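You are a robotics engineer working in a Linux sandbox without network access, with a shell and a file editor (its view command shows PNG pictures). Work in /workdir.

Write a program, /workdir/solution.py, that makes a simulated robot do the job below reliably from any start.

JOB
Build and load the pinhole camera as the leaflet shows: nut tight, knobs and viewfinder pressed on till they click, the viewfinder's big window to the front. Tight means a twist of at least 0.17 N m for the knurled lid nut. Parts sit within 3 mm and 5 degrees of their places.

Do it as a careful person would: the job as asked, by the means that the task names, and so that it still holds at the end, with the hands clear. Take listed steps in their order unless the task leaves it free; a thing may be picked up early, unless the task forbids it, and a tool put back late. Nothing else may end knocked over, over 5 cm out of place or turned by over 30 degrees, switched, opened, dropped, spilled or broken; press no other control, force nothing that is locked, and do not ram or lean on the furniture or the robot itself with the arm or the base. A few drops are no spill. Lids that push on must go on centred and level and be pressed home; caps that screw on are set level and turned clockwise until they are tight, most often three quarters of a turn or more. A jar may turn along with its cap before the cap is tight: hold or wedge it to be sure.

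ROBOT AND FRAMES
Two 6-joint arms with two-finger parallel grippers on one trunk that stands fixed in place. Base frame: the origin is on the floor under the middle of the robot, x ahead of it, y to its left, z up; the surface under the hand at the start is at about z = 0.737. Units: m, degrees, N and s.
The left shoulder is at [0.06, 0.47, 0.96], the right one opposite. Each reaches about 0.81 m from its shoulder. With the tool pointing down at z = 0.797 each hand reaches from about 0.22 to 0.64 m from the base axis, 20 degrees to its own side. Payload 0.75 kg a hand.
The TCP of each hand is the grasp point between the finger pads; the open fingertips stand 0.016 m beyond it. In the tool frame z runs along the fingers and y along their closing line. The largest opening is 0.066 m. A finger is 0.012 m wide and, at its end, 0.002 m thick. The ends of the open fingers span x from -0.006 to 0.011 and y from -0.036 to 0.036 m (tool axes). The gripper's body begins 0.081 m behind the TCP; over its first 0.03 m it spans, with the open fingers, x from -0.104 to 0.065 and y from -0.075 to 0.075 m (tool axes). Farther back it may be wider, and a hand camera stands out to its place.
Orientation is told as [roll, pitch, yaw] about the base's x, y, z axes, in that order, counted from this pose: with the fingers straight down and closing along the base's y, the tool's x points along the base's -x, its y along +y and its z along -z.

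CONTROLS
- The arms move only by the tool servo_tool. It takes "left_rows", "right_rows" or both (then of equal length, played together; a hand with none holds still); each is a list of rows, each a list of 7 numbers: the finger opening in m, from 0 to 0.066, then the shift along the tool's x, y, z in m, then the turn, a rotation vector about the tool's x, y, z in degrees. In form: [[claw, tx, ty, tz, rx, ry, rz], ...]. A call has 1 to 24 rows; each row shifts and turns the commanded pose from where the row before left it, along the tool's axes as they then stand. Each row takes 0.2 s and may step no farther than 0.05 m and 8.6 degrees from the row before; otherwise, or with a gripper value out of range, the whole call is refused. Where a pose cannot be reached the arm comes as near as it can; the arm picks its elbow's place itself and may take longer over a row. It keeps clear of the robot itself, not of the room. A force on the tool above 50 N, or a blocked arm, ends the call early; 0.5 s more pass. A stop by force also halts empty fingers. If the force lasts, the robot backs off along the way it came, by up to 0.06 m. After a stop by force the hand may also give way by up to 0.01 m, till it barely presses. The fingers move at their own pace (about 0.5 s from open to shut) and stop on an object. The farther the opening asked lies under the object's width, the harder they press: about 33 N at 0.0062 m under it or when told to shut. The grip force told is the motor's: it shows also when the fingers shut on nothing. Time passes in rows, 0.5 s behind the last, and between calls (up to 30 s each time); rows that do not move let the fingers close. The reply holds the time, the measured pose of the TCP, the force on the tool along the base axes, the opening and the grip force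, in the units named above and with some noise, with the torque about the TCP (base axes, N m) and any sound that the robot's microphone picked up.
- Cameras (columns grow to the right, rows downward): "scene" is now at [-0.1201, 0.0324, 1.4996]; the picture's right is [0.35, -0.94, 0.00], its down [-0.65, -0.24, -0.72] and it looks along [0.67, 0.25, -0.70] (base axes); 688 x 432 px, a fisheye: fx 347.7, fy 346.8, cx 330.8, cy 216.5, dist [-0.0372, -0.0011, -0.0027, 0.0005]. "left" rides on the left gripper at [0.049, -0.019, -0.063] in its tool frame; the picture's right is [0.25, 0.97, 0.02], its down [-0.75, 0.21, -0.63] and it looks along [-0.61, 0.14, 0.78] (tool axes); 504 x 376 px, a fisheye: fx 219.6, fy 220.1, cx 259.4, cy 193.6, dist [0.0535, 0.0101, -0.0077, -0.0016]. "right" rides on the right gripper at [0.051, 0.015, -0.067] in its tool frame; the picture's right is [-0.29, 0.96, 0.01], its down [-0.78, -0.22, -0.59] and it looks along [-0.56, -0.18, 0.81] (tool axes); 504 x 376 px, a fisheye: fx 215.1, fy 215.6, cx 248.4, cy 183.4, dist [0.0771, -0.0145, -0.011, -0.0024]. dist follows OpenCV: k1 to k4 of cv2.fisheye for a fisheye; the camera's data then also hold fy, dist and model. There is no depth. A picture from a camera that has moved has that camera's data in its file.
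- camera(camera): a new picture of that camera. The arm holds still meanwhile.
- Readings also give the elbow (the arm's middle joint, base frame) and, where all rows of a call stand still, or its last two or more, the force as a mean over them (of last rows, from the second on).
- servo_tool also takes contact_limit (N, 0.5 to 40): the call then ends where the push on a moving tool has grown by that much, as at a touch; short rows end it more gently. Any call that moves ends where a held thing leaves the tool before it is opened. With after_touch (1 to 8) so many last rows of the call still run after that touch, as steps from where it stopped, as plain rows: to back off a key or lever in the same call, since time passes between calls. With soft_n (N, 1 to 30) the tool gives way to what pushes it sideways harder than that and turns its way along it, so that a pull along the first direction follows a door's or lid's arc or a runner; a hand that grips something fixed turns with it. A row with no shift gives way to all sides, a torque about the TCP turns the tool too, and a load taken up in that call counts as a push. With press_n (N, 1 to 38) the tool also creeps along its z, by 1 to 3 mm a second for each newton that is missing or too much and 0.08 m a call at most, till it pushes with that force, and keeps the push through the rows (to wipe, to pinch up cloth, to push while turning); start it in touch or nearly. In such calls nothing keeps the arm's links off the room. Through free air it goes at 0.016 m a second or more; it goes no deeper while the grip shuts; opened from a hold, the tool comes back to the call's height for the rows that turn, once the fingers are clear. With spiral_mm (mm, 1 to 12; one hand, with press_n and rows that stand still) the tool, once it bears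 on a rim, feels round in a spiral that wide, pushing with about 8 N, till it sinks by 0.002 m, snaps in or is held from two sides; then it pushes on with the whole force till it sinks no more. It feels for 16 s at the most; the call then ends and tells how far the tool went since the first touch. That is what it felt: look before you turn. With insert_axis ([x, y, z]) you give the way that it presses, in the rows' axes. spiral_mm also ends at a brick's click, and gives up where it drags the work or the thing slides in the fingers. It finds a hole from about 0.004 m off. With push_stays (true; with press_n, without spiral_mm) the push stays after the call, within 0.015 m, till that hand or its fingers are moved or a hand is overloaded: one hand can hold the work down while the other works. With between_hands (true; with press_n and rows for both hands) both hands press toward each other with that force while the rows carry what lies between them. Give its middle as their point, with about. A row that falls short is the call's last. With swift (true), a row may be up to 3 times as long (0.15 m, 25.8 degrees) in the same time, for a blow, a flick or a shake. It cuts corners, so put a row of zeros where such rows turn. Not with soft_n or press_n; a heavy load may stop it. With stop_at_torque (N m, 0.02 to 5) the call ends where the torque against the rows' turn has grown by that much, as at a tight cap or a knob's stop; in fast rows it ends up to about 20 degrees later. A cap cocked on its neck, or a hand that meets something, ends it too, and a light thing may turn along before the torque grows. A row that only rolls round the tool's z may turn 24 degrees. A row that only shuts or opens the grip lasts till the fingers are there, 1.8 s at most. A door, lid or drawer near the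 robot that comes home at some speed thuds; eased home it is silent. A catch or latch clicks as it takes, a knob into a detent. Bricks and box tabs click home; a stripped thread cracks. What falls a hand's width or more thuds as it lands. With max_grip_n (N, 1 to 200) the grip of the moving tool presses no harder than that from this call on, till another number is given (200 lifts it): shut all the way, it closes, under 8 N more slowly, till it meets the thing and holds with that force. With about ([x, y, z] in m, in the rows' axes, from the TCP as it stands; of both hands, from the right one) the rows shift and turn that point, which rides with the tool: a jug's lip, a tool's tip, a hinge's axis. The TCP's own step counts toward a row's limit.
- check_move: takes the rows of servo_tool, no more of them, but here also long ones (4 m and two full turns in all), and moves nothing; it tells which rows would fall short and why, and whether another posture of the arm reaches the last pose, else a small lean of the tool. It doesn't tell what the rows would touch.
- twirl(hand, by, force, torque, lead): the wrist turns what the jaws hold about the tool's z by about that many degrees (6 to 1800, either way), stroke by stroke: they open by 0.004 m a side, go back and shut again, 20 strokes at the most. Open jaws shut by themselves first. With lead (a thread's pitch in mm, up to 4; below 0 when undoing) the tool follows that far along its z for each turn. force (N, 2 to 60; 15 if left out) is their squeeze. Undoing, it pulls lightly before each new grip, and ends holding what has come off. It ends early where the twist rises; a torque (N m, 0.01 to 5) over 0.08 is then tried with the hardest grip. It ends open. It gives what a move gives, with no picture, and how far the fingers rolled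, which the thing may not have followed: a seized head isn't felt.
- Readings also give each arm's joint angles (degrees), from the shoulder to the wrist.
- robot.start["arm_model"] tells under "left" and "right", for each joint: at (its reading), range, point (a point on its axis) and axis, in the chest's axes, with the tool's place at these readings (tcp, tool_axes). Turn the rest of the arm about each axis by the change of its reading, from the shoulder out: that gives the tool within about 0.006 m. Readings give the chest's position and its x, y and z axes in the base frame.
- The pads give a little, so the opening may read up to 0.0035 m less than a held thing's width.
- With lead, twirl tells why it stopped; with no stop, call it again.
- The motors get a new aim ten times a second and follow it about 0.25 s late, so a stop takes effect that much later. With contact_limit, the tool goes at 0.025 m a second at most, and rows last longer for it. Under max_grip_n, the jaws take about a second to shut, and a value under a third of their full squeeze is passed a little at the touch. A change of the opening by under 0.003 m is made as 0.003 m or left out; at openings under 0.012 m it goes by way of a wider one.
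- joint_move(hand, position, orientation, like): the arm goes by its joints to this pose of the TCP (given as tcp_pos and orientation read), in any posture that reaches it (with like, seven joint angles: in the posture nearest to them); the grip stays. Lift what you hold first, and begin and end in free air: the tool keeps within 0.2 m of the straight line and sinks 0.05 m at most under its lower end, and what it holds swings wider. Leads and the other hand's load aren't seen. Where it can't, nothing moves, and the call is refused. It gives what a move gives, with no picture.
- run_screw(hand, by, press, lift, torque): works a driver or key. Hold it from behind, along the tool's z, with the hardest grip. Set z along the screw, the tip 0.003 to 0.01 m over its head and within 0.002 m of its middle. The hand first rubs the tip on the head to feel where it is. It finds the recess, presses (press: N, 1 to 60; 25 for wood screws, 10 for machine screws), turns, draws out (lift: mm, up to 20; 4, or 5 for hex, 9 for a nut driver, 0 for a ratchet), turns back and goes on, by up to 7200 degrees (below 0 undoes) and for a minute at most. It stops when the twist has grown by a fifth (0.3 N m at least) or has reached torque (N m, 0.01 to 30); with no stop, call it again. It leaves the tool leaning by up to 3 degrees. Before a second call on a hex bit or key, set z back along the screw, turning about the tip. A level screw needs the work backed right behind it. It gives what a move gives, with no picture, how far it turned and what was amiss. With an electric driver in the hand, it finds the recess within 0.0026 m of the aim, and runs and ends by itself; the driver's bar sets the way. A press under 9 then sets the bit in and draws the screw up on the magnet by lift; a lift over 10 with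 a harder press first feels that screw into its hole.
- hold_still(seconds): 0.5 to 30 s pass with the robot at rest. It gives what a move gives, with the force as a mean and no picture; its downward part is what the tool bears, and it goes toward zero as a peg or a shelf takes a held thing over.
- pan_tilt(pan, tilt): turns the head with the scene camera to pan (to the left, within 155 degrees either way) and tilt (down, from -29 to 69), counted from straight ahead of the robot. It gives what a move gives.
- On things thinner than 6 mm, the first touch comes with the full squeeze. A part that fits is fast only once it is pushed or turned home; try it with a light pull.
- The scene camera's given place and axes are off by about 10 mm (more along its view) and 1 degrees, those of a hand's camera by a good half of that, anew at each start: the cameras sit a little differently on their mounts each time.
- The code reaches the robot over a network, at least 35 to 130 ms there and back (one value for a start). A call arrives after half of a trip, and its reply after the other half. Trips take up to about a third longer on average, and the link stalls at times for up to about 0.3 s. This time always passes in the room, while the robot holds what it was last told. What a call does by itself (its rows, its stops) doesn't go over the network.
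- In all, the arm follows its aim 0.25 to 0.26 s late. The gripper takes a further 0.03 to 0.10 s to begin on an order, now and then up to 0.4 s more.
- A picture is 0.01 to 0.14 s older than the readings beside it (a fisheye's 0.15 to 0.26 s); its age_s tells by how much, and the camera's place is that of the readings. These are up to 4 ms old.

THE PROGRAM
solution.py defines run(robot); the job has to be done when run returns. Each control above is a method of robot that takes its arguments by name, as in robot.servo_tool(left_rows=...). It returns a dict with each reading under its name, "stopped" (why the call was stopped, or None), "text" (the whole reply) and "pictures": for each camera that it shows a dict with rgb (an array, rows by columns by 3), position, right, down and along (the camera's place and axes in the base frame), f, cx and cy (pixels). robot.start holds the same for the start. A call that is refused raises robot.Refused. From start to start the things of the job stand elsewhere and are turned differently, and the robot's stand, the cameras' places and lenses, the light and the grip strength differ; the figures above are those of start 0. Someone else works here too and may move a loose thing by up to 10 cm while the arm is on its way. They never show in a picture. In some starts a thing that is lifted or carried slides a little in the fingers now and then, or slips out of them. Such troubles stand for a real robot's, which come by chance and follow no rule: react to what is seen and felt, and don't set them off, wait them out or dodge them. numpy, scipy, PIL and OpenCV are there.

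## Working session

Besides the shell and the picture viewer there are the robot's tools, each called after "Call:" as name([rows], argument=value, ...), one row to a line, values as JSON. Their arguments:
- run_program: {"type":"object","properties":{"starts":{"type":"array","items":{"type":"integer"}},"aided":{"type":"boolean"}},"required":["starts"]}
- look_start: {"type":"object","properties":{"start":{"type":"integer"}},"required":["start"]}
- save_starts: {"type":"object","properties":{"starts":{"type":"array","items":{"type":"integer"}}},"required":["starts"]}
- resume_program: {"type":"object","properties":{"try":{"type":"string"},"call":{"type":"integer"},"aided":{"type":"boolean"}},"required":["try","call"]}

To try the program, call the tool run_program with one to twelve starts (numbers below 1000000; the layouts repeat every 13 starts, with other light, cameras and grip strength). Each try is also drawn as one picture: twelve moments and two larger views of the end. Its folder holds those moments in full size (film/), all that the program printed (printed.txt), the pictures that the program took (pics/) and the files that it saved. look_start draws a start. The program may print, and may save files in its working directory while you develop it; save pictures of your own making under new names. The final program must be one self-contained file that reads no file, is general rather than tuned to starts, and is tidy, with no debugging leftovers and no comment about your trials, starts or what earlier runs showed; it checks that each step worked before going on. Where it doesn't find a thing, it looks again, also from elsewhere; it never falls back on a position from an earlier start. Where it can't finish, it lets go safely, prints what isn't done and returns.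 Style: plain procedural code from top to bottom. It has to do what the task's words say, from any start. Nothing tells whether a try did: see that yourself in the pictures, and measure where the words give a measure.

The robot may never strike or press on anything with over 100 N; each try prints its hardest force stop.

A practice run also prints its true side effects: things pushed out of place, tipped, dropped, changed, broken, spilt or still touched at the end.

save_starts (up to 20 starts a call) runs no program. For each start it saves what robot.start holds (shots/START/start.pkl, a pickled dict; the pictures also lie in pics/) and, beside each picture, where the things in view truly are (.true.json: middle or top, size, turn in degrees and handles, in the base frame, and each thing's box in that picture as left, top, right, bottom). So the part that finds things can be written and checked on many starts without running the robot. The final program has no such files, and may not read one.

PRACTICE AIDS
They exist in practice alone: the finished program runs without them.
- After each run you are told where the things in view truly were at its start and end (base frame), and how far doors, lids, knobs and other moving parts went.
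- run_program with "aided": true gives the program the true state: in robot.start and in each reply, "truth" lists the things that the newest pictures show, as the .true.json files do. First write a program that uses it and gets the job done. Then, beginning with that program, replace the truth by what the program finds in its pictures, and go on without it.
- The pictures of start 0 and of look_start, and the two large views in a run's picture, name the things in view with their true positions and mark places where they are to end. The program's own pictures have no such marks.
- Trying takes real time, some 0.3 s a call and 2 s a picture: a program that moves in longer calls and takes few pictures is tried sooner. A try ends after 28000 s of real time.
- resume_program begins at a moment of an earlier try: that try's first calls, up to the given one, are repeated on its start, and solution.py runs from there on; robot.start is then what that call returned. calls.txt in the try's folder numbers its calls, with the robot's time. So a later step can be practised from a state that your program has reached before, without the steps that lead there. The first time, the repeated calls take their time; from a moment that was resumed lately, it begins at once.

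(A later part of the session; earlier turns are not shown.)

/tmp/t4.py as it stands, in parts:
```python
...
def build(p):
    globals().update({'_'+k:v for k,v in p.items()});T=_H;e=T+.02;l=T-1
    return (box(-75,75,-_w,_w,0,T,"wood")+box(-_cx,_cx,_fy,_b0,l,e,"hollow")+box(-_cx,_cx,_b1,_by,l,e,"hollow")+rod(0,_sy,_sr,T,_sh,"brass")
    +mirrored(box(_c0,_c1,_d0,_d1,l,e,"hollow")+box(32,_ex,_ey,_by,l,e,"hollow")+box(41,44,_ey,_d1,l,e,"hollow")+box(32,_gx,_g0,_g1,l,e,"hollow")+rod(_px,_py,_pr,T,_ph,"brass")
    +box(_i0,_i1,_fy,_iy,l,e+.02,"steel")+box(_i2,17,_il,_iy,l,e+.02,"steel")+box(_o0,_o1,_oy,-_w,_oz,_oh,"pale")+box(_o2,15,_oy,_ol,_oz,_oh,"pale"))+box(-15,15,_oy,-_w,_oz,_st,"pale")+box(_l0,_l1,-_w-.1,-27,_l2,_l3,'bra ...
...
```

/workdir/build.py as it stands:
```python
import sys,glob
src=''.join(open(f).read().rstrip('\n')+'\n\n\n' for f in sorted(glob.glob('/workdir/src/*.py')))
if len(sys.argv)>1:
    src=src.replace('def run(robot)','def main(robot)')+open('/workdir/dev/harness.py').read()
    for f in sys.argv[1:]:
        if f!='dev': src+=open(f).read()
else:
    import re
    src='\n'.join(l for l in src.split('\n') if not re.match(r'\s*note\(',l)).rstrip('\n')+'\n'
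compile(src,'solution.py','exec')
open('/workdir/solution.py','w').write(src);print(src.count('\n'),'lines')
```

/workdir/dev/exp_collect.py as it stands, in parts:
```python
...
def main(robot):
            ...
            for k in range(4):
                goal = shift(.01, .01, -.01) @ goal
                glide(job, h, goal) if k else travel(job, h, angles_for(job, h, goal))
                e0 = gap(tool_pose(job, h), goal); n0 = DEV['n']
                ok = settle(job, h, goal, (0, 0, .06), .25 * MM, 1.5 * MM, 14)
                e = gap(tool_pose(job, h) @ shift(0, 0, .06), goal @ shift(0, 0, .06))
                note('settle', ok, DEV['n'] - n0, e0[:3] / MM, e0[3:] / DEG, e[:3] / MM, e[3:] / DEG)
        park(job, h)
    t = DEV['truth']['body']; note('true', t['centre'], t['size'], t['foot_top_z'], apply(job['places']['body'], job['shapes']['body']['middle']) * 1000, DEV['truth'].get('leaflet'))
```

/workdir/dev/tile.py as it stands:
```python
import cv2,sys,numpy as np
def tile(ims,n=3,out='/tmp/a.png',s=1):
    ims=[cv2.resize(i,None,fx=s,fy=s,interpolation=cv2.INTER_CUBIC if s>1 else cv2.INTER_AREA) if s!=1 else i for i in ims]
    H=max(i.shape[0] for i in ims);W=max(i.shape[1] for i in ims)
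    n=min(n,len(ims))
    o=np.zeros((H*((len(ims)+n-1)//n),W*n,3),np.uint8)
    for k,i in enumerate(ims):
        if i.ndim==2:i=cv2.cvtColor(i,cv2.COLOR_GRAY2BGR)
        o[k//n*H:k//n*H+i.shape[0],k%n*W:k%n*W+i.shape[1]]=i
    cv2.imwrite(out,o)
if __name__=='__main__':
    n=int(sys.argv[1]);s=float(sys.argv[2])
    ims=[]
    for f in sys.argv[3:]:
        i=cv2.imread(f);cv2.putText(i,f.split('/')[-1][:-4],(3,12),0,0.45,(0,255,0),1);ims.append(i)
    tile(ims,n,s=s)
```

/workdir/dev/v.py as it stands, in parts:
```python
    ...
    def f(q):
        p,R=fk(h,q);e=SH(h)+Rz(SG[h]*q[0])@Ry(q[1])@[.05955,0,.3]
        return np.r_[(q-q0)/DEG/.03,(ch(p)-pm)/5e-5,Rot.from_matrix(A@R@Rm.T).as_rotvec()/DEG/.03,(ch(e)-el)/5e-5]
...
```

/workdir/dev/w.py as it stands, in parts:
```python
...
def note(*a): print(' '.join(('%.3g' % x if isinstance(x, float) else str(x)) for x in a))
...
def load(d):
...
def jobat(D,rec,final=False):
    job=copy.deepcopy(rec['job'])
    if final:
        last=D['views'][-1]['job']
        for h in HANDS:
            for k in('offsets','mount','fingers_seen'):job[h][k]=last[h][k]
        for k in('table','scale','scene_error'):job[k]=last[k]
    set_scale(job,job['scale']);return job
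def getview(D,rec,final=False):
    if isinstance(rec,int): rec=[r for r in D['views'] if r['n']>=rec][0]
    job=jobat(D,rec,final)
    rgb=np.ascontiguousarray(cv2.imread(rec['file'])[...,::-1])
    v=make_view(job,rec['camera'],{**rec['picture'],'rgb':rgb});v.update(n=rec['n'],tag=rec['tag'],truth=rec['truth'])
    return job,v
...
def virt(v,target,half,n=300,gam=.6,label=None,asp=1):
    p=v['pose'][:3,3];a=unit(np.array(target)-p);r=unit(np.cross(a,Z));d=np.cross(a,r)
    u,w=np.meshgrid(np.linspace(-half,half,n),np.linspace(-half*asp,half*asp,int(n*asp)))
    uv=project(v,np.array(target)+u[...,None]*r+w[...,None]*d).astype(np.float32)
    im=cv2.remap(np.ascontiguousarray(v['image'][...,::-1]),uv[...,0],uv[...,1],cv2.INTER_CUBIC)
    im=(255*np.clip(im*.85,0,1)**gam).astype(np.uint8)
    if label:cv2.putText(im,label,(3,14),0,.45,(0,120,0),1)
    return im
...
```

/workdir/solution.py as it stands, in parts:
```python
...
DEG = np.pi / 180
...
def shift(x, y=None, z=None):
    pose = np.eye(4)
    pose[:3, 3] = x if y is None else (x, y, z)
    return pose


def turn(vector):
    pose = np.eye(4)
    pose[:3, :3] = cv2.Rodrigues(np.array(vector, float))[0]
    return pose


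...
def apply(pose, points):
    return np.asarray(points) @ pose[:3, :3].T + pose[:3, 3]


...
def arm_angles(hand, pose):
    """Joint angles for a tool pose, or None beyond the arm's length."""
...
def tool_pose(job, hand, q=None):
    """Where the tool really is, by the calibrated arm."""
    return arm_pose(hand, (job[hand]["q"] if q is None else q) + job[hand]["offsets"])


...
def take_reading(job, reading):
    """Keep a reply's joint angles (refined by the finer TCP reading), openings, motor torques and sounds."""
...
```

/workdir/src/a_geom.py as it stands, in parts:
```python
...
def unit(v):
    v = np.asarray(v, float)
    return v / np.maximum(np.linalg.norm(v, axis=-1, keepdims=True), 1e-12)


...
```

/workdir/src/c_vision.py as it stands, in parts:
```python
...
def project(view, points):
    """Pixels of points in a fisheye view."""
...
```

Call:
run_program(starts=[0,2,3,4,5,6,7,8,9,10,11,12], aided=true)

```text
start 0: the program ran to its end; ended at 375 s after 182 calls; force stops 0; side effects: none; picture: runs/013_start0/film.png
truly, at the start (base frame, m): pinhole camera body middle [0.385, 0.053, 0.786], turned 62.0 degrees; film roll middle [0.633, 0.232, 0.77], turned 52.0 degrees; empty spool middle [0.454, 0.02, 0.77], turned 8.0 degrees; frame mask middle [0.57, 0.324, 0.775], turned 119.0 degrees; pinhole plate middle [0.53, 0.303, 0.775], turned -61.0 degrees; shutter slide middle [0.485, 0.278, 0.778], turned -63.0 degrees; camera lid middle [0.697, -0.274, 0.745], turned -51.0 degrees; knurled lid nut middle [0.667, -0.105, 0.743], turned 87.0 degrees; winding knob middle [0.644, -0.127, 0.752], turned -47.0 degrees; winding knob middle [0.521, -0.343, 0.752], turned -71.0 degrees; viewfinder middle [0.562, 0.194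, 0.748], turned -72.0 degrees; slide holder middle [0.529, 0.302, 0.746], turned -61.0 degrees; knob holder middle [0.569, -0.25, 0.747], turned 91.0 degrees
truly, at the end (base frame, m): pinhole camera body middle [0.385, 0.053, 0.786], turned 62.0 degrees; film roll middle [0.633, 0.232, 0.77], turned 52.0 degrees; empty spool middle [0.454, 0.02, 0.77], turned 8.0 degrees; frame mask middle [0.57, 0.324, 0.775], turned 119.0 degrees; pinhole plate middle [0.53, 0.303, 0.775], turned -61.0 degrees; shutter slide middle [0.485, 0.278, 0.778], turned -63.0 degrees; camera lid middle [0.697, -0.274, 0.745], turned -51.0 degrees; knurled lid nut middle [0.667, -0.105, 0.743], turned 87.0 degrees; winding knob middle [0.521, -0.343, 0.752], turned -71.0 degrees; viewfinder middle [0.562, 0.194, 0.748], turned -72.0 degrees

start 2: the program ran to its end; ended at 382 s after 172 calls; force stops 0; side effects: none; picture: runs/013_start2/film.png
truly, at the start (base frame, m): pinhole camera body middle [0.434, -0.195, 0.797], turned -56.0 degrees; film roll middle [0.557, 0.422, 0.782], turned -116.0 degrees; empty spool middle [0.488, 0.138, 0.782], turned 10.0 degrees; frame mask middle [0.472, 0.257, 0.787], turned 89.0 degrees; pinhole plate middle [0.424, 0.257, 0.787], turned -91.0 degrees; shutter slide middle [0.376, 0.258, 0.789], turned -91.0 degrees; camera lid middle [0.661, -0.184, 0.756], turned -74.0 degrees; knurled lid nut middle [0.581, -0.075, 0.755], turned -113.0 degrees; winding knob middle [0.402, -0.042, 0.764], turned 165.0 degrees; winding knob middle [0.563, -0.215, 0.768], turned -94.0 degrees; viewfinder middle [0.554, 0.18, 0.76], turned 40.0 degrees; knob holder middle [0.557, -0.192, 0.758], turned -75.0 degrees; slide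 holder middle [0.426, 0.257, 0.757], turned -91.0 degrees
truly, at the end (base frame, m): pinhole camera body middle [0.434, -0.195, 0.797], turned -56.0 degrees; film roll middle [0.557, 0.422, 0.782], turned -116.0 degrees; empty spool middle [0.488, 0.138, 0.782], turned 10.0 degrees; frame mask middle [0.472, 0.257, 0.787], turned 89.0 degrees; pinhole plate middle [0.424, 0.257, 0.787], turned -91.0 degrees; shutter slide middle [0.376, 0.258, 0.789], turned -91.0 degrees; camera lid middle [0.661, -0.184, 0.756], turned -74.0 degrees; knurled lid nut middle [0.581, -0.075, 0.755], turned -113.0 degrees; winding knob middle [0.402, -0.042, 0.764], turned 165.0 degrees; viewfinder middle [0.473, 0.174, 0.76], turned 24.0 degrees

start 3: the program ran to its end; ended at 343 s after 148 calls; force stops 0; side effects: none; picture: runs/013_start3/film.png
truly, at the start (base frame, m): pinhole camera body middle [0.583, 0.104, 0.795], turned 177.0 degrees; film roll middle [0.395, -0.006, 0.78], turned 176.0 degrees; empty spool middle [0.568, -0.056, 0.78], turned 156.0 degrees; frame mask middle [0.445, 0.289, 0.785], turned 93.0 degrees; pinhole plate middle [0.4, 0.286, 0.785], turned -87.0 degrees; shutter slide middle [0.354, 0.283, 0.787], turned -87.0 degrees; camera lid middle [0.381, -0.195, 0.756], turned -69.0 degrees; knurled lid nut middle [0.544, -0.017, 0.755], turned 89.0 degrees; winding knob middle [0.548, -0.222, 0.763], turned -127.0 degrees; winding knob middle [0.642, -0.202, 0.767], turned 179.0 degrees; viewfinder middle [0.523, 0.192, 0.76], turned -165.0 degrees; knob holder middle [0.627, -0.185, 0.758], turned -48.0 degrees; slide holder middle [0.401, 0.286, 0.757], turned -87.0 degrees
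truly, at the end (base frame, m): pinhole camera body middle [0.583, 0.104, 0.795], turned 177.0 degrees; film roll middle [0.395, -0.006, 0.78], turned 176.0 degrees; empty spool middle [0.568, -0.056, 0.78], turned 156.0 degrees; frame mask middle [0.445, 0.289, 0.785], turned 93.0 degrees; pinhole plate middle [0.4, 0.286, 0.785], turned -87.0 degrees; shutter slide middle [0.354, 0.283, 0.787], turned -87.0 degrees; camera lid middle [0.381, -0.195, 0.756], turned -69.0 degrees; knurled lid nut middle [0.544, -0.017, 0.755], turned 89.0 degrees; winding knob middle [0.642, -0.202, 0.767], turned 179.0 degrees; viewfinder middle [0.523, 0.192, 0.76], turned -165.0 degrees; slide holder middle [0.401, 0.286, 0.757], turned -87.0 degrees

start 4: the program ran to its end; ended at 388 s after 185 calls; force stops 0; side effects: none; picture: runs/013_start4/film.png
truly, at the start (base frame, m): pinhole camera body middle [0.552, 0.106, 0.792], turned -47.0 degrees; film roll middle [0.471, -0.213, 0.776], turned -53.0 degrees; empty spool middle [0.405, -0.029, 0.776], turned -118.0 degrees; frame mask middle [0.605, 0.432, 0.782], turned 113.0 degrees; pinhole plate middle [0.563, 0.414, 0.782], turned -67.0 degrees; shutter slide middle [0.523, 0.398, 0.784], turned 113.0 degrees; camera lid middle [0.329, 0.08, 0.751], turned -117.0 degrees; knurled lid nut middle [0.579, -0.029, 0.75], turned -20.0 degrees; winding knob middle [0.497, -0.149, 0.758], turned -138.0 degrees; winding knob middle [0.444, -0.16, 0.763], turned -132.0 degrees; viewfinder middle [0.459, 0.237, 0.755], turned 22.0 degrees; knob holder middle [0.442, -0.137, 0.753], turned -85.0 degrees; slide holder middle [0.562, 0.414, 0.752], turned -67.0 degrees
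truly, at the end (base frame, m): pinhole camera body middle [0.552, 0.106, 0.792], turned -47.0 degrees; film roll middle [0.471, -0.213, 0.776], turned -53.0 degrees; empty spool middle [0.405, -0.029, 0.776], turned -118.0 degrees; frame mask middle [0.605, 0.432, 0.782], turned 113.0 degrees; pinhole plate middle [0.563, 0.414, 0.782], turned -67.0 degrees; shutter slide middle [0.523, 0.398, 0.784], turned 113.0 degrees; camera lid middle [0.329, 0.08, 0.751], turned -117.0 degrees; knurled lid nut middle [0.579, -0.029, 0.75], turned -20.0 degrees; winding knob middle [0.497, -0.149, 0.758], turned -138.0 degrees; winding knob middle [0.444, -0.16, 0.763], turned -132.0 degrees; viewfinder middle [0.459, 0.237, 0.755], turned 22.0 degrees

start 5: the program ran to its end; ended at 382 s after 178 calls; force stops 0; side effects: none; picture: runs/013_start5/film.png
truly, at the start (base frame, m): pinhole camera body middle [0.56, 0.027, 0.785], turned -1.0 degrees; film roll middle [0.657, 0.125, 0.771], turned 71.0 degrees; empty spool middle [0.416, 0.112, 0.771], turned -15.0 degrees; frame mask middle [0.572, 0.314, 0.776], turned -120.0 degrees; pinhole plate middle [0.536, 0.335, 0.776], turned -120.0 degrees; shutter slide middle [0.5, 0.356, 0.778], turned 60.0 degrees; camera lid middle [0.6, -0.241, 0.748], turned -105.0 degrees; knurled lid nut middle [0.548, -0.058, 0.747], turned 126.0 degrees; winding knob middle [0.468, -0.189, 0.758], turned 21.0 degrees; winding knob middle [0.485, -0.228, 0.758], turned -78.0 degrees; viewfinder middle [0.542, 0.122, 0.751], turned 15.0 degrees; knob holder middle [0.476, -0.209, 0.75], turned -67.0 degrees; slide holder middle [0.535, 0.336, 0.749], turned -120.0 degrees
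truly, at the end (base frame, m): pinhole camera body middle [0.56, 0.027, 0.785], turned -1.0 degrees; film roll middle [0.657, 0.125, 0.771], turned 71.0 degrees; empty spool middle [0.416, 0.112, 0.771], turned -15.0 degrees; frame mask middle [0.572, 0.314, 0.776], turned -120.0 degrees; pinhole plate middle [0.536, 0.335, 0.776], turned -120.0 degrees; shutter slide middle [0.5, 0.356, 0.778], turned 60.0 degrees; camera lid middle [0.6, -0.241, 0.748], turned -105.0 degrees; knurled lid nut middle [0.548, -0.058, 0.747], turned 126.0 degrees; winding knob middle [0.468, -0.189, 0.758], turned 21.0 degrees; winding knob middle [0.485, -0.228, 0.758], turned -78.0 degrees; viewfinder middle [0.542, 0.122, 0.751], turned 15.0 degrees

start 6: the program ran to its end; ended at 350 s after 154 calls; force stops 0; side effects: none; picture: runs/013_start6/film.png
truly, at the start (base frame, m): pinhole camera body middle [0.499, 0.166, 0.788], turned 109.0 degrees; film roll middle [0.732, 0.355, 0.773], turned -72.0 degrees; empty spool middle [0.722, -0.263, 0.773], turned -102.0 degrees; frame mask middle [0.5, 0.384, 0.778], turned 120.0 degrees; pinhole plate middle [0.461, 0.361, 0.778], turned -60.0 degrees; shutter slide middle [0.417, 0.336, 0.78], turned -60.0 degrees; camera lid middle [0.632, 0.118, 0.748], turned 114.0 degrees; knurled lid nut middle [0.463, -0.053, 0.747], turned 46.0 degrees; winding knob middle [0.538, -0.191, 0.759], turned 62.0 degrees; winding knob middle [0.561, -0.232, 0.759], turned 1.0 degrees; viewfinder middle [0.624, 0.285, 0.752], turned 36.0 degrees; knob holder middle [0.549, -0.212, 0.75], turned -61.0 degrees; slide holder middle [0.46, 0.361, 0.749], turned -60.0 degrees
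truly, at the end (base frame, m): pinhole camera body middle [0.499, 0.166, 0.788], turned 109.0 degrees; film roll middle [0.732, 0.355, 0.773], turned -72.0 degrees; empty spool middle [0.722, -0.263, 0.773], turned -102.0 degrees; frame mask middle [0.5, 0.384, 0.778], turned 120.0 degrees; pinhole plate middle [0.461, 0.361, 0.778], turned -60.0 degrees; shutter slide middle [0.417, 0.336, 0.78], turned -60.0 degrees; camera lid middle [0.632, 0.118, 0.748], turned 114.0 degrees; knurled lid nut middle [0.463, -0.053, 0.747], turned 46.0 degrees; winding knob middle [0.538, -0.191, 0.759], turned 62.0 degrees; winding knob middle [0.561, -0.232, 0.759], turned 1.0 degrees; viewfinder middle [0.624, 0.285, 0.752], turned 36.0 degrees; slide holder middle [0.46, 0.361, 0.749], turned -60.0 degrees

start 7: the program ran to its end; ended at 403 s after 189 calls; force stops 0; side effects: none; picture: runs/013_start7/film.png
truly, at the start (base frame, m): pinhole camera body middle [0.572, 0.003, 0.791], turned -166.0 degrees; film roll middle [0.487, -0.278, 0.775], turned 73.0 degrees; empty spool middle [0.665, 0.129, 0.775], turned -80.0 degrees; frame mask middle [0.546, 0.324, 0.781], turned 91.0 degrees; pinhole plate middle [0.498, 0.323, 0.781], turned -89.0 degrees; shutter slide middle [0.449, 0.322, 0.783], turned -89.0 degrees; camera lid middle [0.384, -0.082, 0.75], turned -163.0 degrees; knurled lid nut middle [0.56, -0.112, 0.749], turned -178.0 degrees; winding knob middle [0.55, -0.193, 0.762], turned 73.0 degrees; winding knob middle [0.561, -0.239, 0.762], turned 167.0 degrees; viewfinder middle [0.483, 0.234, 0.754], turned 164.0 degrees; slide holder middle [0.499, 0.323, 0.751], turned -89.0 degrees; knob holder middle [0.556, -0.216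, 0.752], turned -76.0 degrees
truly, at the end (base frame, m): pinhole camera body middle [0.572, 0.003, 0.791], turned -166.0 degrees; film roll middle [0.487, -0.278, 0.775], turned 73.0 degrees; empty spool middle [0.665, 0.129, 0.775], turned -80.0 degrees; frame mask middle [0.546, 0.324, 0.781], turned 91.0 degrees; pinhole plate middle [0.498, 0.323, 0.781], turned -89.0 degrees; shutter slide middle [0.449, 0.322, 0.783], turned -89.0 degrees; camera lid middle [0.384, -0.082, 0.75], turned -163.0 degrees; knurled lid nut middle [0.56, -0.112, 0.749], turned -178.0 degrees; viewfinder middle [0.483, 0.234, 0.754], turned 164.0 degrees

start 8: the program ran to its end; ended at 379 s after 163 calls; force stops 0; side effects: none; picture: runs/013_start8/film.png
truly, at the start (base frame, m): pinhole camera body middle [0.595, 0.101, 0.776], turned -89.0 degrees; film roll middle [0.563, 0.274, 0.762], turned 139.0 degrees; empty spool middle [0.529, 0.353, 0.762], turned -170.0 degrees; frame mask middle [0.474, 0.384, 0.767], turned 82.0 degrees; pinhole plate middle [0.429, 0.39, 0.767], turned -98.0 degrees; shutter slide middle [0.385, 0.396, 0.769], turned -98.0 degrees; camera lid middle [0.556, -0.261, 0.738], turned -21.0 degrees; knurled lid nut middle [0.455, 0.027, 0.737], turned -101.0 degrees; winding knob middle [0.595, -0.115, 0.745], turned 1.0 degrees; winding knob middle [0.401, -0.204, 0.749], turned -11.0 degrees; viewfinder middle [0.657, 0.237, 0.741], turned 150.0 degrees; knob holder middle [0.41, -0.184, 0.74], turned -114.0 degrees; slide holder middle [0.43, 0.39, 0.739], turned -98.0 degrees
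truly, at the end (base frame, m): pinhole camera body middle [0.595, 0.101, 0.776], turned -89.0 degrees; film roll middle [0.563, 0.274, 0.762], turned 139.0 degrees; empty spool middle [0.529, 0.353, 0.762], turned -170.0 degrees; frame mask middle [0.474, 0.384, 0.767], turned 82.0 degrees; pinhole plate middle [0.429, 0.39, 0.767], turned -98.0 degrees; shutter slide middle [0.385, 0.396, 0.769], turned -98.0 degrees; camera lid middle [0.556, -0.261, 0.738], turned -21.0 degrees; knurled lid nut middle [0.455, 0.027, 0.737], turned -101.0 degrees; winding knob middle [0.595, -0.115, 0.745], turned 1.0 degrees; winding knob middle [0.401, -0.204, 0.749], turned -11.0 degrees; viewfinder middle [0.657, 0.237, 0.741], turned 150.0 degrees; slide holder middle [0.43, 0.39, 0.739], turned -98.0 degrees

start 9: the program ran to its end; ended at 371 s after 173 calls; force stops 0; side effects: none; picture: runs/013_start9/film.png
truly, at the start (base frame, m): pinhole camera body middle [0.577, 0.067, 0.792], turned -20.0 degrees; film roll middle [0.645, 0.188, 0.777], turned -105.0 degrees; empty spool middle [0.568, -0.254, 0.777], turned -175.0 degrees; frame mask middle [0.614, 0.342, 0.782], turned 91.0 degrees; pinhole plate middle [0.572, 0.341, 0.782], turned -89.0 degrees; shutter slide middle [0.526, 0.341, 0.784], turned -89.0 degrees; camera lid middle [0.679, -0.237, 0.754], turned 113.0 degrees; knurled lid nut middle [0.528, -0.158, 0.753], turned -16.0 degrees; winding knob middle [0.448, -0.196, 0.765], turned 169.0 degrees; winding knob middle [0.436, -0.237, 0.765], turned 30.0 degrees; viewfinder middle [0.454, 0.042, 0.758], turned 73.0 degrees; knob holder middle [0.442, -0.217, 0.756], turned -107.0 degrees
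truly, at the end (base frame, m): pinhole camera body middle [0.577, 0.067, 0.792], turned -20.0 degrees; film roll middle [0.645, 0.188, 0.777], turned -105.0 degrees; empty spool middle [0.568, -0.254, 0.777], turned -175.0 degrees; frame mask middle [0.614, 0.342, 0.782], turned 91.0 degrees; pinhole plate middle [0.572, 0.341, 0.782], turned -89.0 degrees; shutter slide middle [0.526, 0.341, 0.784], turned -89.0 degrees; camera lid middle [0.679, -0.237, 0.754], turned 113.0 degrees; knurled lid nut middle [0.528, -0.158, 0.753], turned -16.0 degrees; winding knob middle [0.448, -0.196, 0.765], turned 169.0 degrees; winding knob middle [0.436, -0.237, 0.765], turned 30.0 degrees; viewfinder middle [0.418, 0.101, 0.758], turned 59.0 degrees

start 10: the program ran to its end; ended at 385 s after 182 calls; force stops 0; side effects: none; picture: runs/013_start10/film.png
truly, at the start (base frame, m): pinhole camera body middle [0.541, 0.093, 0.796], turned 27.0 degrees; film roll middle [0.434, -0.296, 0.781], turned -48.0 degrees; empty spool middle [0.408, 0.137, 0.781], turned 92.0 degrees; frame mask middle [0.514, 0.291, 0.786], turned 64.0 degrees; pinhole plate middle [0.473, 0.312, 0.786], turned -116.0 degrees; shutter slide middle [0.432, 0.332, 0.788], turned -116.0 degrees; camera lid middle [0.656, -0.265, 0.757], turned 52.0 degrees; knurled lid nut middle [0.461, -0.06, 0.756], turned 67.0 degrees; winding knob middle [0.474, -0.158, 0.768], turned 180.0 degrees; winding knob middle [0.454, -0.198, 0.768], turned -121.0 degrees; knob holder middle [0.464, -0.178, 0.759], turned -117.0 degrees; slide holder middle [0.474, 0.311, 0.758], turned -116.0 degrees
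truly, at the end (base frame, m): pinhole camera body middle [0.541, 0.093, 0.796], turned 27.0 degrees; film roll middle [0.434, -0.296, 0.781], turned -48.0 degrees; empty spool middle [0.408, 0.137, 0.781], turned 92.0 degrees; frame mask middle [0.514, 0.291, 0.786], turned 64.0 degrees; pinhole plate middle [0.473, 0.312, 0.786], turned -116.0 degrees; shutter slide middle [0.432, 0.332, 0.788], turned -116.0 degrees; camera lid middle [0.656, -0.265, 0.757], turned 52.0 degrees; knurled lid nut middle [0.461, -0.06, 0.756], turned 67.0 degrees; winding knob middle [0.474, -0.158, 0.768], turned 180.0 degrees; winding knob middle [0.454, -0.198, 0.768], turned -121.0 degrees; viewfinder middle [0.644, 0.144, 0.76], turned 119.0 degrees; slide holder middle [0.474, 0.311, 0.758], turned -116.0 degrees

start 11: the program ran to its end; ended at 376 s after 172 calls; force stops 0; side effects: none; picture: runs/013_start11/film.png
truly, at the start (base frame, m): pinhole camera body middle [0.435, -0.299, 0.786], turned 92.0 degrees; film roll middle [0.381, 0.046, 0.771], turned -98.0 degrees; empty spool middle [0.517, -0.105, 0.771], turned -12.0 degrees; frame mask middle [0.559, 0.206, 0.776], turned 90.0 degrees; pinhole plate middle [0.513, 0.207, 0.776], turned -90.0 degrees; shutter slide middle [0.468, 0.207, 0.778], turned -92.0 degrees; camera lid middle [0.755, -0.321, 0.747], turned 21.0 degrees; knurled lid nut middle [0.664, -0.168, 0.746], turned -51.0 degrees; winding knob middle [0.528, -0.286, 0.754], turned -49.0 degrees; winding knob middle [0.509, -0.385, 0.758], turned 170.0 degrees; viewfinder middle [0.614, 0.104, 0.751], turned -10.0 degrees; slide holder middle [0.515, 0.207, 0.748], turned -90.0 degrees
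truly, at the end (base frame, m): pinhole camera body middle [0.435, -0.299, 0.786], turned 92.0 degrees; film roll middle [0.381, 0.046, 0.771], turned -98.0 degrees; empty spool middle [0.517, -0.105, 0.771], turned -12.0 degrees; frame mask middle [0.559, 0.206, 0.776], turned 90.0 degrees; pinhole plate middle [0.513, 0.207, 0.776], turned -90.0 degrees; shutter slide middle [0.468, 0.207, 0.778], turned -92.0 degrees; camera lid middle [0.755, -0.321, 0.747], turned 21.0 degrees; winding knob middle [0.528, -0.286, 0.754], turned -49.0 degrees; viewfinder middle [0.614, 0.104, 0.751], turned -10.0 degrees

start 12: the program ran to its end; ended at 369 s after 178 calls; force stops 0; side effects: none; picture: runs/013_start12/film.png
truly, at the start (base frame, m): pinhole camera body middle [0.452, -0.083, 0.791], turned -7.0 degrees; film roll middle [0.625, -0.181, 0.776], turned 51.0 degrees; empty spool middle [0.557, 0.209, 0.776], turned 126.0 degrees; frame mask middle [0.454, 0.227, 0.781], turned 149.0 degrees; pinhole plate middle [0.431, 0.189, 0.781], turned -31.0 degrees; shutter slide middle [0.408, 0.151, 0.783], turned 149.0 degrees; camera lid middle [0.702, -0.287, 0.751], turned -67.0 degrees; knurled lid nut middle [0.636, -0.096, 0.75], turned -52.0 degrees; winding knob middle [0.568, -0.293, 0.763], turned 69.0 degrees; winding knob middle [0.602, -0.323, 0.763], turned -93.0 degrees; viewfinder middle [0.532, 0.096, 0.755], turned -166.0 degrees; slide holder middle [0.431, 0.188, 0.752], turned -31.0 degrees
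truly, at the end (base frame, m): pinhole camera body middle [0.452, -0.083, 0.791], turned -7.0 degrees; film roll middle [0.625, -0.181, 0.776], turned 51.0 degrees; empty spool middle [0.557, 0.209, 0.776], turned 126.0 degrees; frame mask middle [0.454, 0.227, 0.781], turned 149.0 degrees; pinhole plate middle [0.431, 0.189, 0.781], turned -31.0 degrees; shutter slide middle [0.408, 0.151, 0.783], turned 149.0 degrees; camera lid middle [0.702, -0.287, 0.751], turned -67.0 degrees; knurled lid nut middle [0.636, -0.096, 0.75], turned -52.0 degrees; winding knob middle [0.602, -0.323, 0.763], turned -93.0 degrees; viewfinder middle [0.532, 0.096, 0.755], turned -166.0 degrees
```

```bash
cd /workdir; grep -h settle runs/013_*/notes.txt | awk '{printf "%s%s ", substr($3,1,1), $4}'; echo; grep "no view" runs/013_*/notes.txt | head; for d in runs/013_*; do echo $d $(grep share $d/notes.txt | awk '{printf "%s ", substr($5,2,3)}') $(grep share $d/notes.txt | tail -1 | grep -o "scale.*"); grep true $d/notes.txt | sed "s/{.*'centre'//; s/'size.*'yaw'//; s/, 'tilt.*//"; done
```

```text
T13 F14 T9 F14 F14 T3 F14 F14 T9 F14 T2 F14 F14 F14 T8 F14 F14 T1 T8 F14 T3 T1 T3 T8 T12 F14 T10 F14 T3 T14 F14 F14 T7 T1 F14 T5 T10 F14 F14 F14 F14 F14 T2 T0 F14 F14 T5 T7 
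runs/013_start0 .90 .93 .87 .87 .92 .88 .77 .88 .84 .82 .85 .93 .87 .93 scale 1.0615 table 0.7399
182 true [0.385, 0.053, 0.786] [0.16, 0.068, 0.097] [0.737, 0.834] [384.46  52.3  786.94] : [0.886, 0.003, 0.861], : -82.0
runs/013_start10 .91 .89 .75 .88 .93 .87 .91 .90 .85 .82 .88 .92 .87 .88 scale 1.0117 table 0.7524
182 true [0.541, 0.093, 0.796] [0.152, 0.065, 0.092] [0.75, 0.842] [544.72  87.59 797.23] : [0.847, 0.049, 0.884], : -88.0
runs/013_start11 .82 .88 .87 .85 .82 .84 .79 .91 .88 .75 .85 .89 .86 .82 scale 1.0002 table 0.7431
172 true [0.435, -0.299, 0.786] [0.151, 0.064, 0.091] [0.74, 0.832] [ 436.27 -298.14  787.47] : [0.851, -0.007, 0.883], : -81.0
runs/013_start12 .93 .92 .92 .80 .91 .94 .93 .89 .88 .90 .92 .95 .88 .91 scale 1.0362 table 0.7461
178 true [0.452, -0.083, 0.791] [0.156, 0.066, 0.094] [0.744, 0.838] [449.05 -80.41 792.11] : [0.787, 0.121, 0.884], : -68.0
runs/013_start2 .91 .81 .89 .82 .84 .86 .84 .89 .80 .93 .89 .92 .82 .86 scale 1.0615 table 0.7480
172 true [0.434, -0.195, 0.797] [0.159, 0.068, 0.096] [0.749, 0.845] [ 428.18 -200.08  795.07] : [0.825, 0.029, 0.881], : -66.0
runs/013_start3 .82 .85 .88 .85 .89 .91 .85 .94 .93 .93 .88 .87 .81 .79 scale 1.0063 table 0.7500
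148 true [0.583, 0.104, 0.795] [0.151, 0.065, 0.092] [0.749, 0.841] [588.63 101.96 794.61] : [0.812, 0.154, 0.883], : -84.0
runs/013_start4 .9 .89 .86 .82 .93 .91 .90 .91 .82 .86 .82 .88 .86 .89 scale 1.0650 table 0.7446
185 true [0.552, 0.106, 0.792] [0.16, 0.068, 0.097] [0.743, 0.84] [559.07 112.47 791.88] : [0.77, 0.062, 0.885], : -72.0
runs/013_start5 .92 .92 .82 .85 .94 .90 .89 .88 .90 .86 .86 .92 .90 .93 scale 0.9659 table 0.7411
178 true [0.56, 0.027, 0.785] [0.145, 0.062, 0.088] [0.741, 0.829] [562.43  27.73 783.99] : [0.862, 0.111, 0.881], : -84.0
runs/013_start6 .84 .91 .81 .82 .85 .73 .78 .86 .81 .80 .81 .88 .82 .91 scale 1.0430 table 0.7451
154 true [0.499, 0.166, 0.788] [0.158, 0.067, 0.096] [0.741, 0.836] [491.39 169.8  791.38] : [0.842, 0.11, 0.872], : -88.0
runs/013_start7 .89 .91 .91 .82 .75 .87 .84 .86 .93 .92 .90 .94 .85 .88 scale 1.0695 table 0.7443
189 true [0.572, 0.003, 0.791] [0.16, 0.068, 0.097] [0.742, 0.84] [578.21   2.29 791.72] : [0.866, 0.074, 0.881], : -96.0
runs/013_start8 .88 .87 .82 .88 .93 .83 .95 .78 .88 .89 .79 .84 .84 .84 scale 0.9921 table 0.7321
163 true [0.595, 0.101, 0.776] [0.149, 0.064, 0.09] [0.731, 0.821] [593.6  100.98 776.14] : [0.81, 0.134, 0.863], : -83.0
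runs/013_start9 .89 .82 .88 .78 .91 .94 .91 .89 .85 .84 .86 .77 .82 .78 scale 0.9653 table 0.7510
173 true [0.577, 0.067, 0.792] [0.146, 0.062, 0.088] [0.747, 0.836] [582.71  73.03 793.78] : [0.833, 0.147, 0.87], : -90.0
```

```bash
cd /workdir
grep -h settle runs/013_start{0,11}/notes.txt; cat > /tmp/t.py <<'E'
exec(open('/workdir/dev/w.py').read())
D=load('013_11');h='left'
rec=[r for r in D['views'] if r['tag']=='leaflet'][0];n0=rec['n']
job=jobat(D,rec);aim=job[h]['aim'];a0=arm_angles(h,aim)
for n,name,kw,r in D['calls'][n0:n0+30]:
    for row in kw['left_rows']:aim=aim@shift(row[1:4])@turn(np.array(row[4:])*DEG)
    q0=job[h]['q'];take_reading(job,r);q=job[h]['q'];a=arm_angles(h,aim)
    da=a-a0;a0=a;f=lambda x:' '.join('%d'%round(v) for v in x[:5]/DEG*100)
    print(n,'da',f(da),'| dq',f(q-q0),'| lead',f(a-q),'|',(apply(tool_pose(job,h),(0,0,.06))*1000).round(1))
E
python3 /tmp/t.py
```

```text
83 settle True 13 [ 0.15  1.04 -2.07] [0.31 0.12 0.19] [0.02 0.21 0.85] [-0.04  0.2   0.17]
98 settle False 14 [-0.46  0.62 -0.76] [0.11 0.27 0.1 ] [0.15 0.33 0.2 ] [ 0.29 -0.02  0.1 ]
108 settle True 9 [ 0.95 -0.36  2.94] [-0.24  0.05  0.12] [ 0.1  -0.05 -0.7 ] [ 0.36  0.1  -0.06]
123 settle False 14 [-1.2   0.29 -2.98] [ 0.16  0.29 -0.05] [-0.58  0.06  0.18] [ 0.38  0.06 -0.06]
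78 settle True 9 [0.1  1.21 1.76] [-0.31 -0.16 -0.19] [-0.04  0.08  0.09] [-0.02  0.32  0.02]
93 settle False 14 [ 1.05 -2.01  0.16] [-0.15 -0.25 -0.03] [ 0.47 -0.05  0.25] [ 0.51 -0.04 -0.02]
96 settle True 2 [0.79 0.28 3.16] [-0.07 -0.05  0.02] [-0.12 -0.21  0.87] [0.4  0.46 0.04]
111 settle False 14 [ 0.94 -1.15  0.76] [-0.45 -0.15  0.09] [-0.37  0.05 -0.35] [ 0.28 -0.09  0.09]
69 da 2296 -1808 2557 1191 4476 | dq 2311 -1796 2394 1130 4462 | lead 11 -351 83 11 -13 | [339.7  29.1 878.2]
70 da 1 -4 -2 -66 27 | dq 1 -26 24 -6 13 | lead 11 -329 57 -49 1 | [339.1  30.4 879.3]
71 da -1 -1 1 -8 -57 | dq 5 -27 42 -43 -34 | lead 5 -304 15 -13 -22 | [340.3  31.4 879.6]
72 da 1 0 0 66 -24 | dq -2 0 11 25 -44 | lead 8 -303 4 29 -1 | [340.3  29.7 879. ]
73 da -1 0 1 0 38 | dq 1 -17 17 35 -2 | lead 6 -287 -12 -6 38 | [338.6  29.3 879.6]
74 da 0 0 0 -46 -43 | dq -1 3 -2 -48 2 | lead 7 -290 -10 -5 -6 | [340.5  30.5 879.5]
75 da 0 0 -1 56 -4 | dq 1 -2 3 57 0 | lead 7 -288 -13 -6 -10 | [338.2  29.2 879.5]
76 da 0 0 0 -63 -6 | dq 0 -3 4 -24 -13 | lead 7 -284 -17 -45 -3 | [339.4  29.4 879.6]
77 da 0 0 0 -14 42 | dq 2 -3 5 -44 21 | lead 5 -281 -22 -15 18 | [340.2  31.3 879.6]
78 da 0 1 -1 50 -50 | dq -1 1 -8 22 -16 | lead 5 -281 -16 13 -16 | [340.   29.9 879.9]
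79 da -186 -76 323 29 -196 | dq -175 -57 293 42 -194 | lead -6 -300 13 1 -17 | [348.7  42.2 869.8]
80 da -1 1 -2 5 -46 | dq -1 -5 16 0 -67 | lead -6 -294 -5 6 3 | [350.   40.4 869.4]
81 da 0 1 -2 5 -8 | dq 0 0 0 0 0 | lead -6 -293 -7 11 -4 | [350.   40.4 869.4]
82 da 0 -2 4 5 -8 | dq 0 0 0 0 0 | lead -5 -295 -3 16 -13 | [350.   40.4 869.4]
83 da 0 2 -3 5 -4 | dq 0 -1 -1 0 1 | lead -5 -293 -5 21 -18 | [350.   40.4 869.5]
84 da 1 1 -1 5 -4 | dq 0 0 0 0 0 | lead -5 -292 -6 26 -22 | [350.   40.4 869.5]
85 da -1 -1 2 5 -7 | dq 0 0 0 0 0 | lead -6 -293 -4 31 -29 | [350.   40.4 869.5]
86 da 1 1 -1 5 -4 | dq -2 -3 0 30 -28 | lead -3 -289 -6 7 -6 | [349.8  38.6 869.9]
87 da 0 0 1 -48 50 | dq -4 0 4 -1 -5 | lead 1 -289 -9 -40 49 | [350.2  38.8 869.7]
88 da -1 0 1 -9 16 | dq 2 -2 -1 -26 47 | lead -2 -288 -7 -23 19 | [349.8  41.1 869.8]
89 da 1 1 -1 47 -57 | dq 1 -4 9 0 -3 | lead -2 -283 -16 24 -36 | [349.6  41.3 869.7]
90 da -1 -1 1 8 -21 | dq -1 -3 1 28 -6 | lead -1 -281 -17 5 -51 | [348.8  40.4 870. ]
91 da 0 0 -2 -55 -13 | dq 0 -1 3 -58 -22 | lead -1 -279 -22 8 -43 | [351.5  41.2 869.9]
92 da 1 0 0 58 -4 | dq -2 1 -3 48 -19 | lead 1 -281 -19 18 -27 | [350.4  39.2 869.9]
93 da 0 -2 3 -28 60 | dq 3 0 4 -1 20 | lead -2 -282 -20 -9 12 | [349.5  40.  869.8]
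94 da -148 275 184 -34 -175 | dq -133 41 178 -32 -171 | lead -17 -48 -14 -11 9 | [359.2  49.8 856.8]
95 da 0 -293 2 -14 31 | dq -2 -85 57 1 2 | lead -15 -255 -70 -26 38 | [358.3  51.3 861.5]
96 da 0 253 0 -11 -80 | dq -2 11 28 -16 -81 | lead -13 -13 -99 -21 39 | [360.1  50.2 859.1]
97 da -163 54 173 43 -83 | dq -154 61 86 -1 -43 | lead -22 -20 -12 23 -1 | [368.9  61.6 849.2]
98 da 0 1 -2 0 -29 | dq 2 30 0 0 4 | lead -24 -48 -14 23 -33 | [368.3  62.1 846.5]
```

```bash
cd /workdir
cat >> dev/w.py <<'E'
RUNS=['012_1']+['013_%d'%k for k in(0,2,3,4,5,6,7,8,9,10,11,12)];RUNS[0],RUNS[1]=RUNS[1],RUNS[0]
E
cat > /tmp/t.py <<'E'
exec(open('/workdir/dev/w.py').read())
ims=[]
for r in RUNS:
    if r=='012_1':continue
    D=load(r);rec=[x for x in D['views'] if x['tag']=='leaflet'][0];job,v=getview(D,rec,True)
    t=D['truth']['leaflet'];print(r,t['size'],t['foot_top_z'],end=';')
    T=shift(t['centre'])@turn(Z*t['yaw']*DEG)
    up=unit([0,t['size'][1],t['size'][2]]);H=np.hypot(*t['size'][1:])
    u,w=np.meshgrid(np.linspace(-.53,.53,440)*t['size'][0],np.linspace(.55,-.55,330)*H)
    uv=project(v,apply(T,u[...,None]*X+w[...,None]*up)).astype(np.float32)
    im=cv2.remap(np.ascontiguousarray(v['rgb'][...,::-1]),uv[...,0],uv[...,1],cv2.INTER_CUBIC);im=(255*(im/im.max())**.8).astype(np.uint8);cv2.putText(im,r,(3,14),0,.5,(0,200,0),1);ims.append(im)
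tile(ims,4)
E
python3 /tmp/t.py
```

```text
013_0 [0.393, 0.18, 0.248] [0.737, 0.985];013_2 [0.419, 0.192, 0.265] [0.749, 1.013];013_3 [0.425, 0.195, 0.268] [0.749, 1.018];013_4 [0.449, 0.206, 0.283] [0.743, 1.027];013_5 [0.443, 0.203, 0.28] [0.741, 1.021];013_6 [0.418, 0.192, 0.264] [0.74, 1.004];013_7 [0.438, 0.201, 0.277] [0.742, 1.019];013_8 [0.419, 0.192, 0.265] [0.731, 0.996];013_9 [0.388, 0.178, 0.245] [0.747, 0.992];013_10 [0.425, 0.195, 0.268] [0.75, 1.018];013_11 [0.451, 0.207, 0.285] [0.74, 1.025];013_12 [0.444, 0.204, 0.28] [0.744, 1.024];
```

View /tmp/a.png

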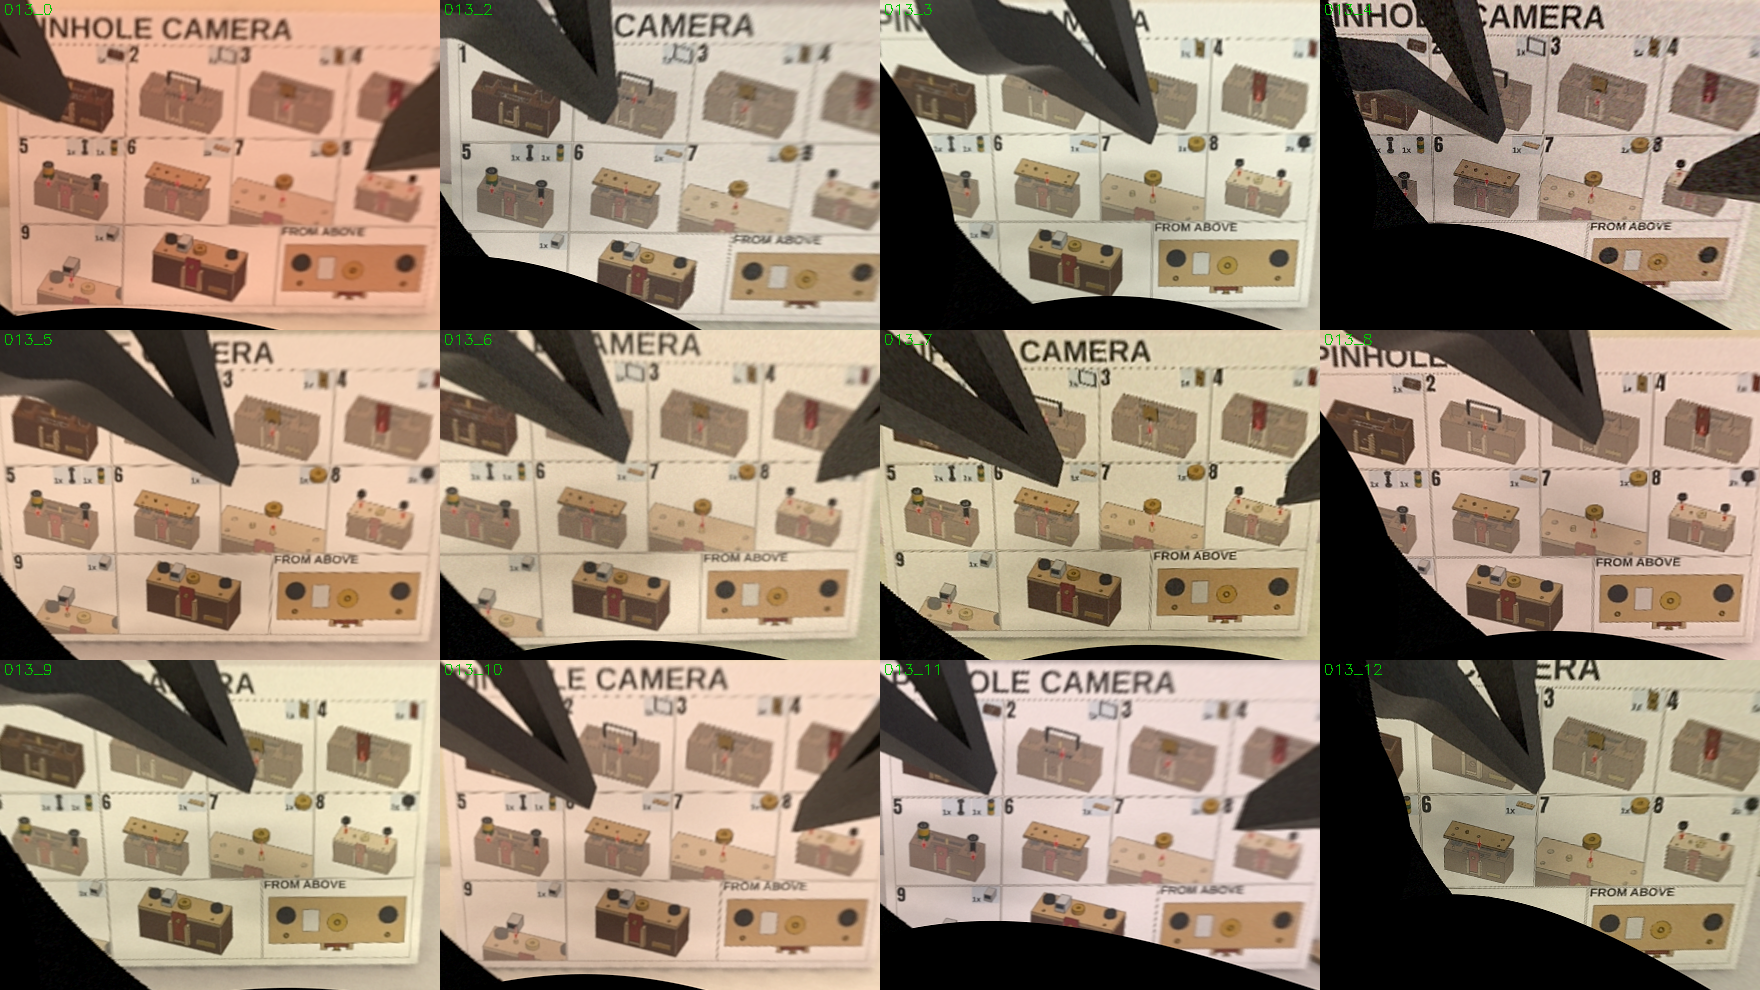

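```bash
cd /workdir; cat > /tmp/cache.py <<'E'
exec(open('/workdir/dev/w.py').read())
ims=[]
for tags,runs in((('finder','nut'),(5,6)),(('knob','second knob'),(0,)),(('film','spool'),(5,)),(('shutter','plate'),(3,)),(('lid','mask'),(3,))):
  for k in runs:
    D=load(RUNS[k])
    for tag in tags:
        for rec in [x for x in D['views'] if x['tag']==tag]:
            job,v=getview(D,rec,True);sh=job['shapes'][tag]
            off=apply(job['places']['body'],job['shapes']['body']['middle'])-D['truth']['body']['centre']
            ims.append(virt(v,apply(job['places'][tag],sh['middle'])+off,sh['radius']+.006,250,.55,tag))
tile(ims,6)
E
python3 /tmp/cache.py
```

```text
(no output)
```

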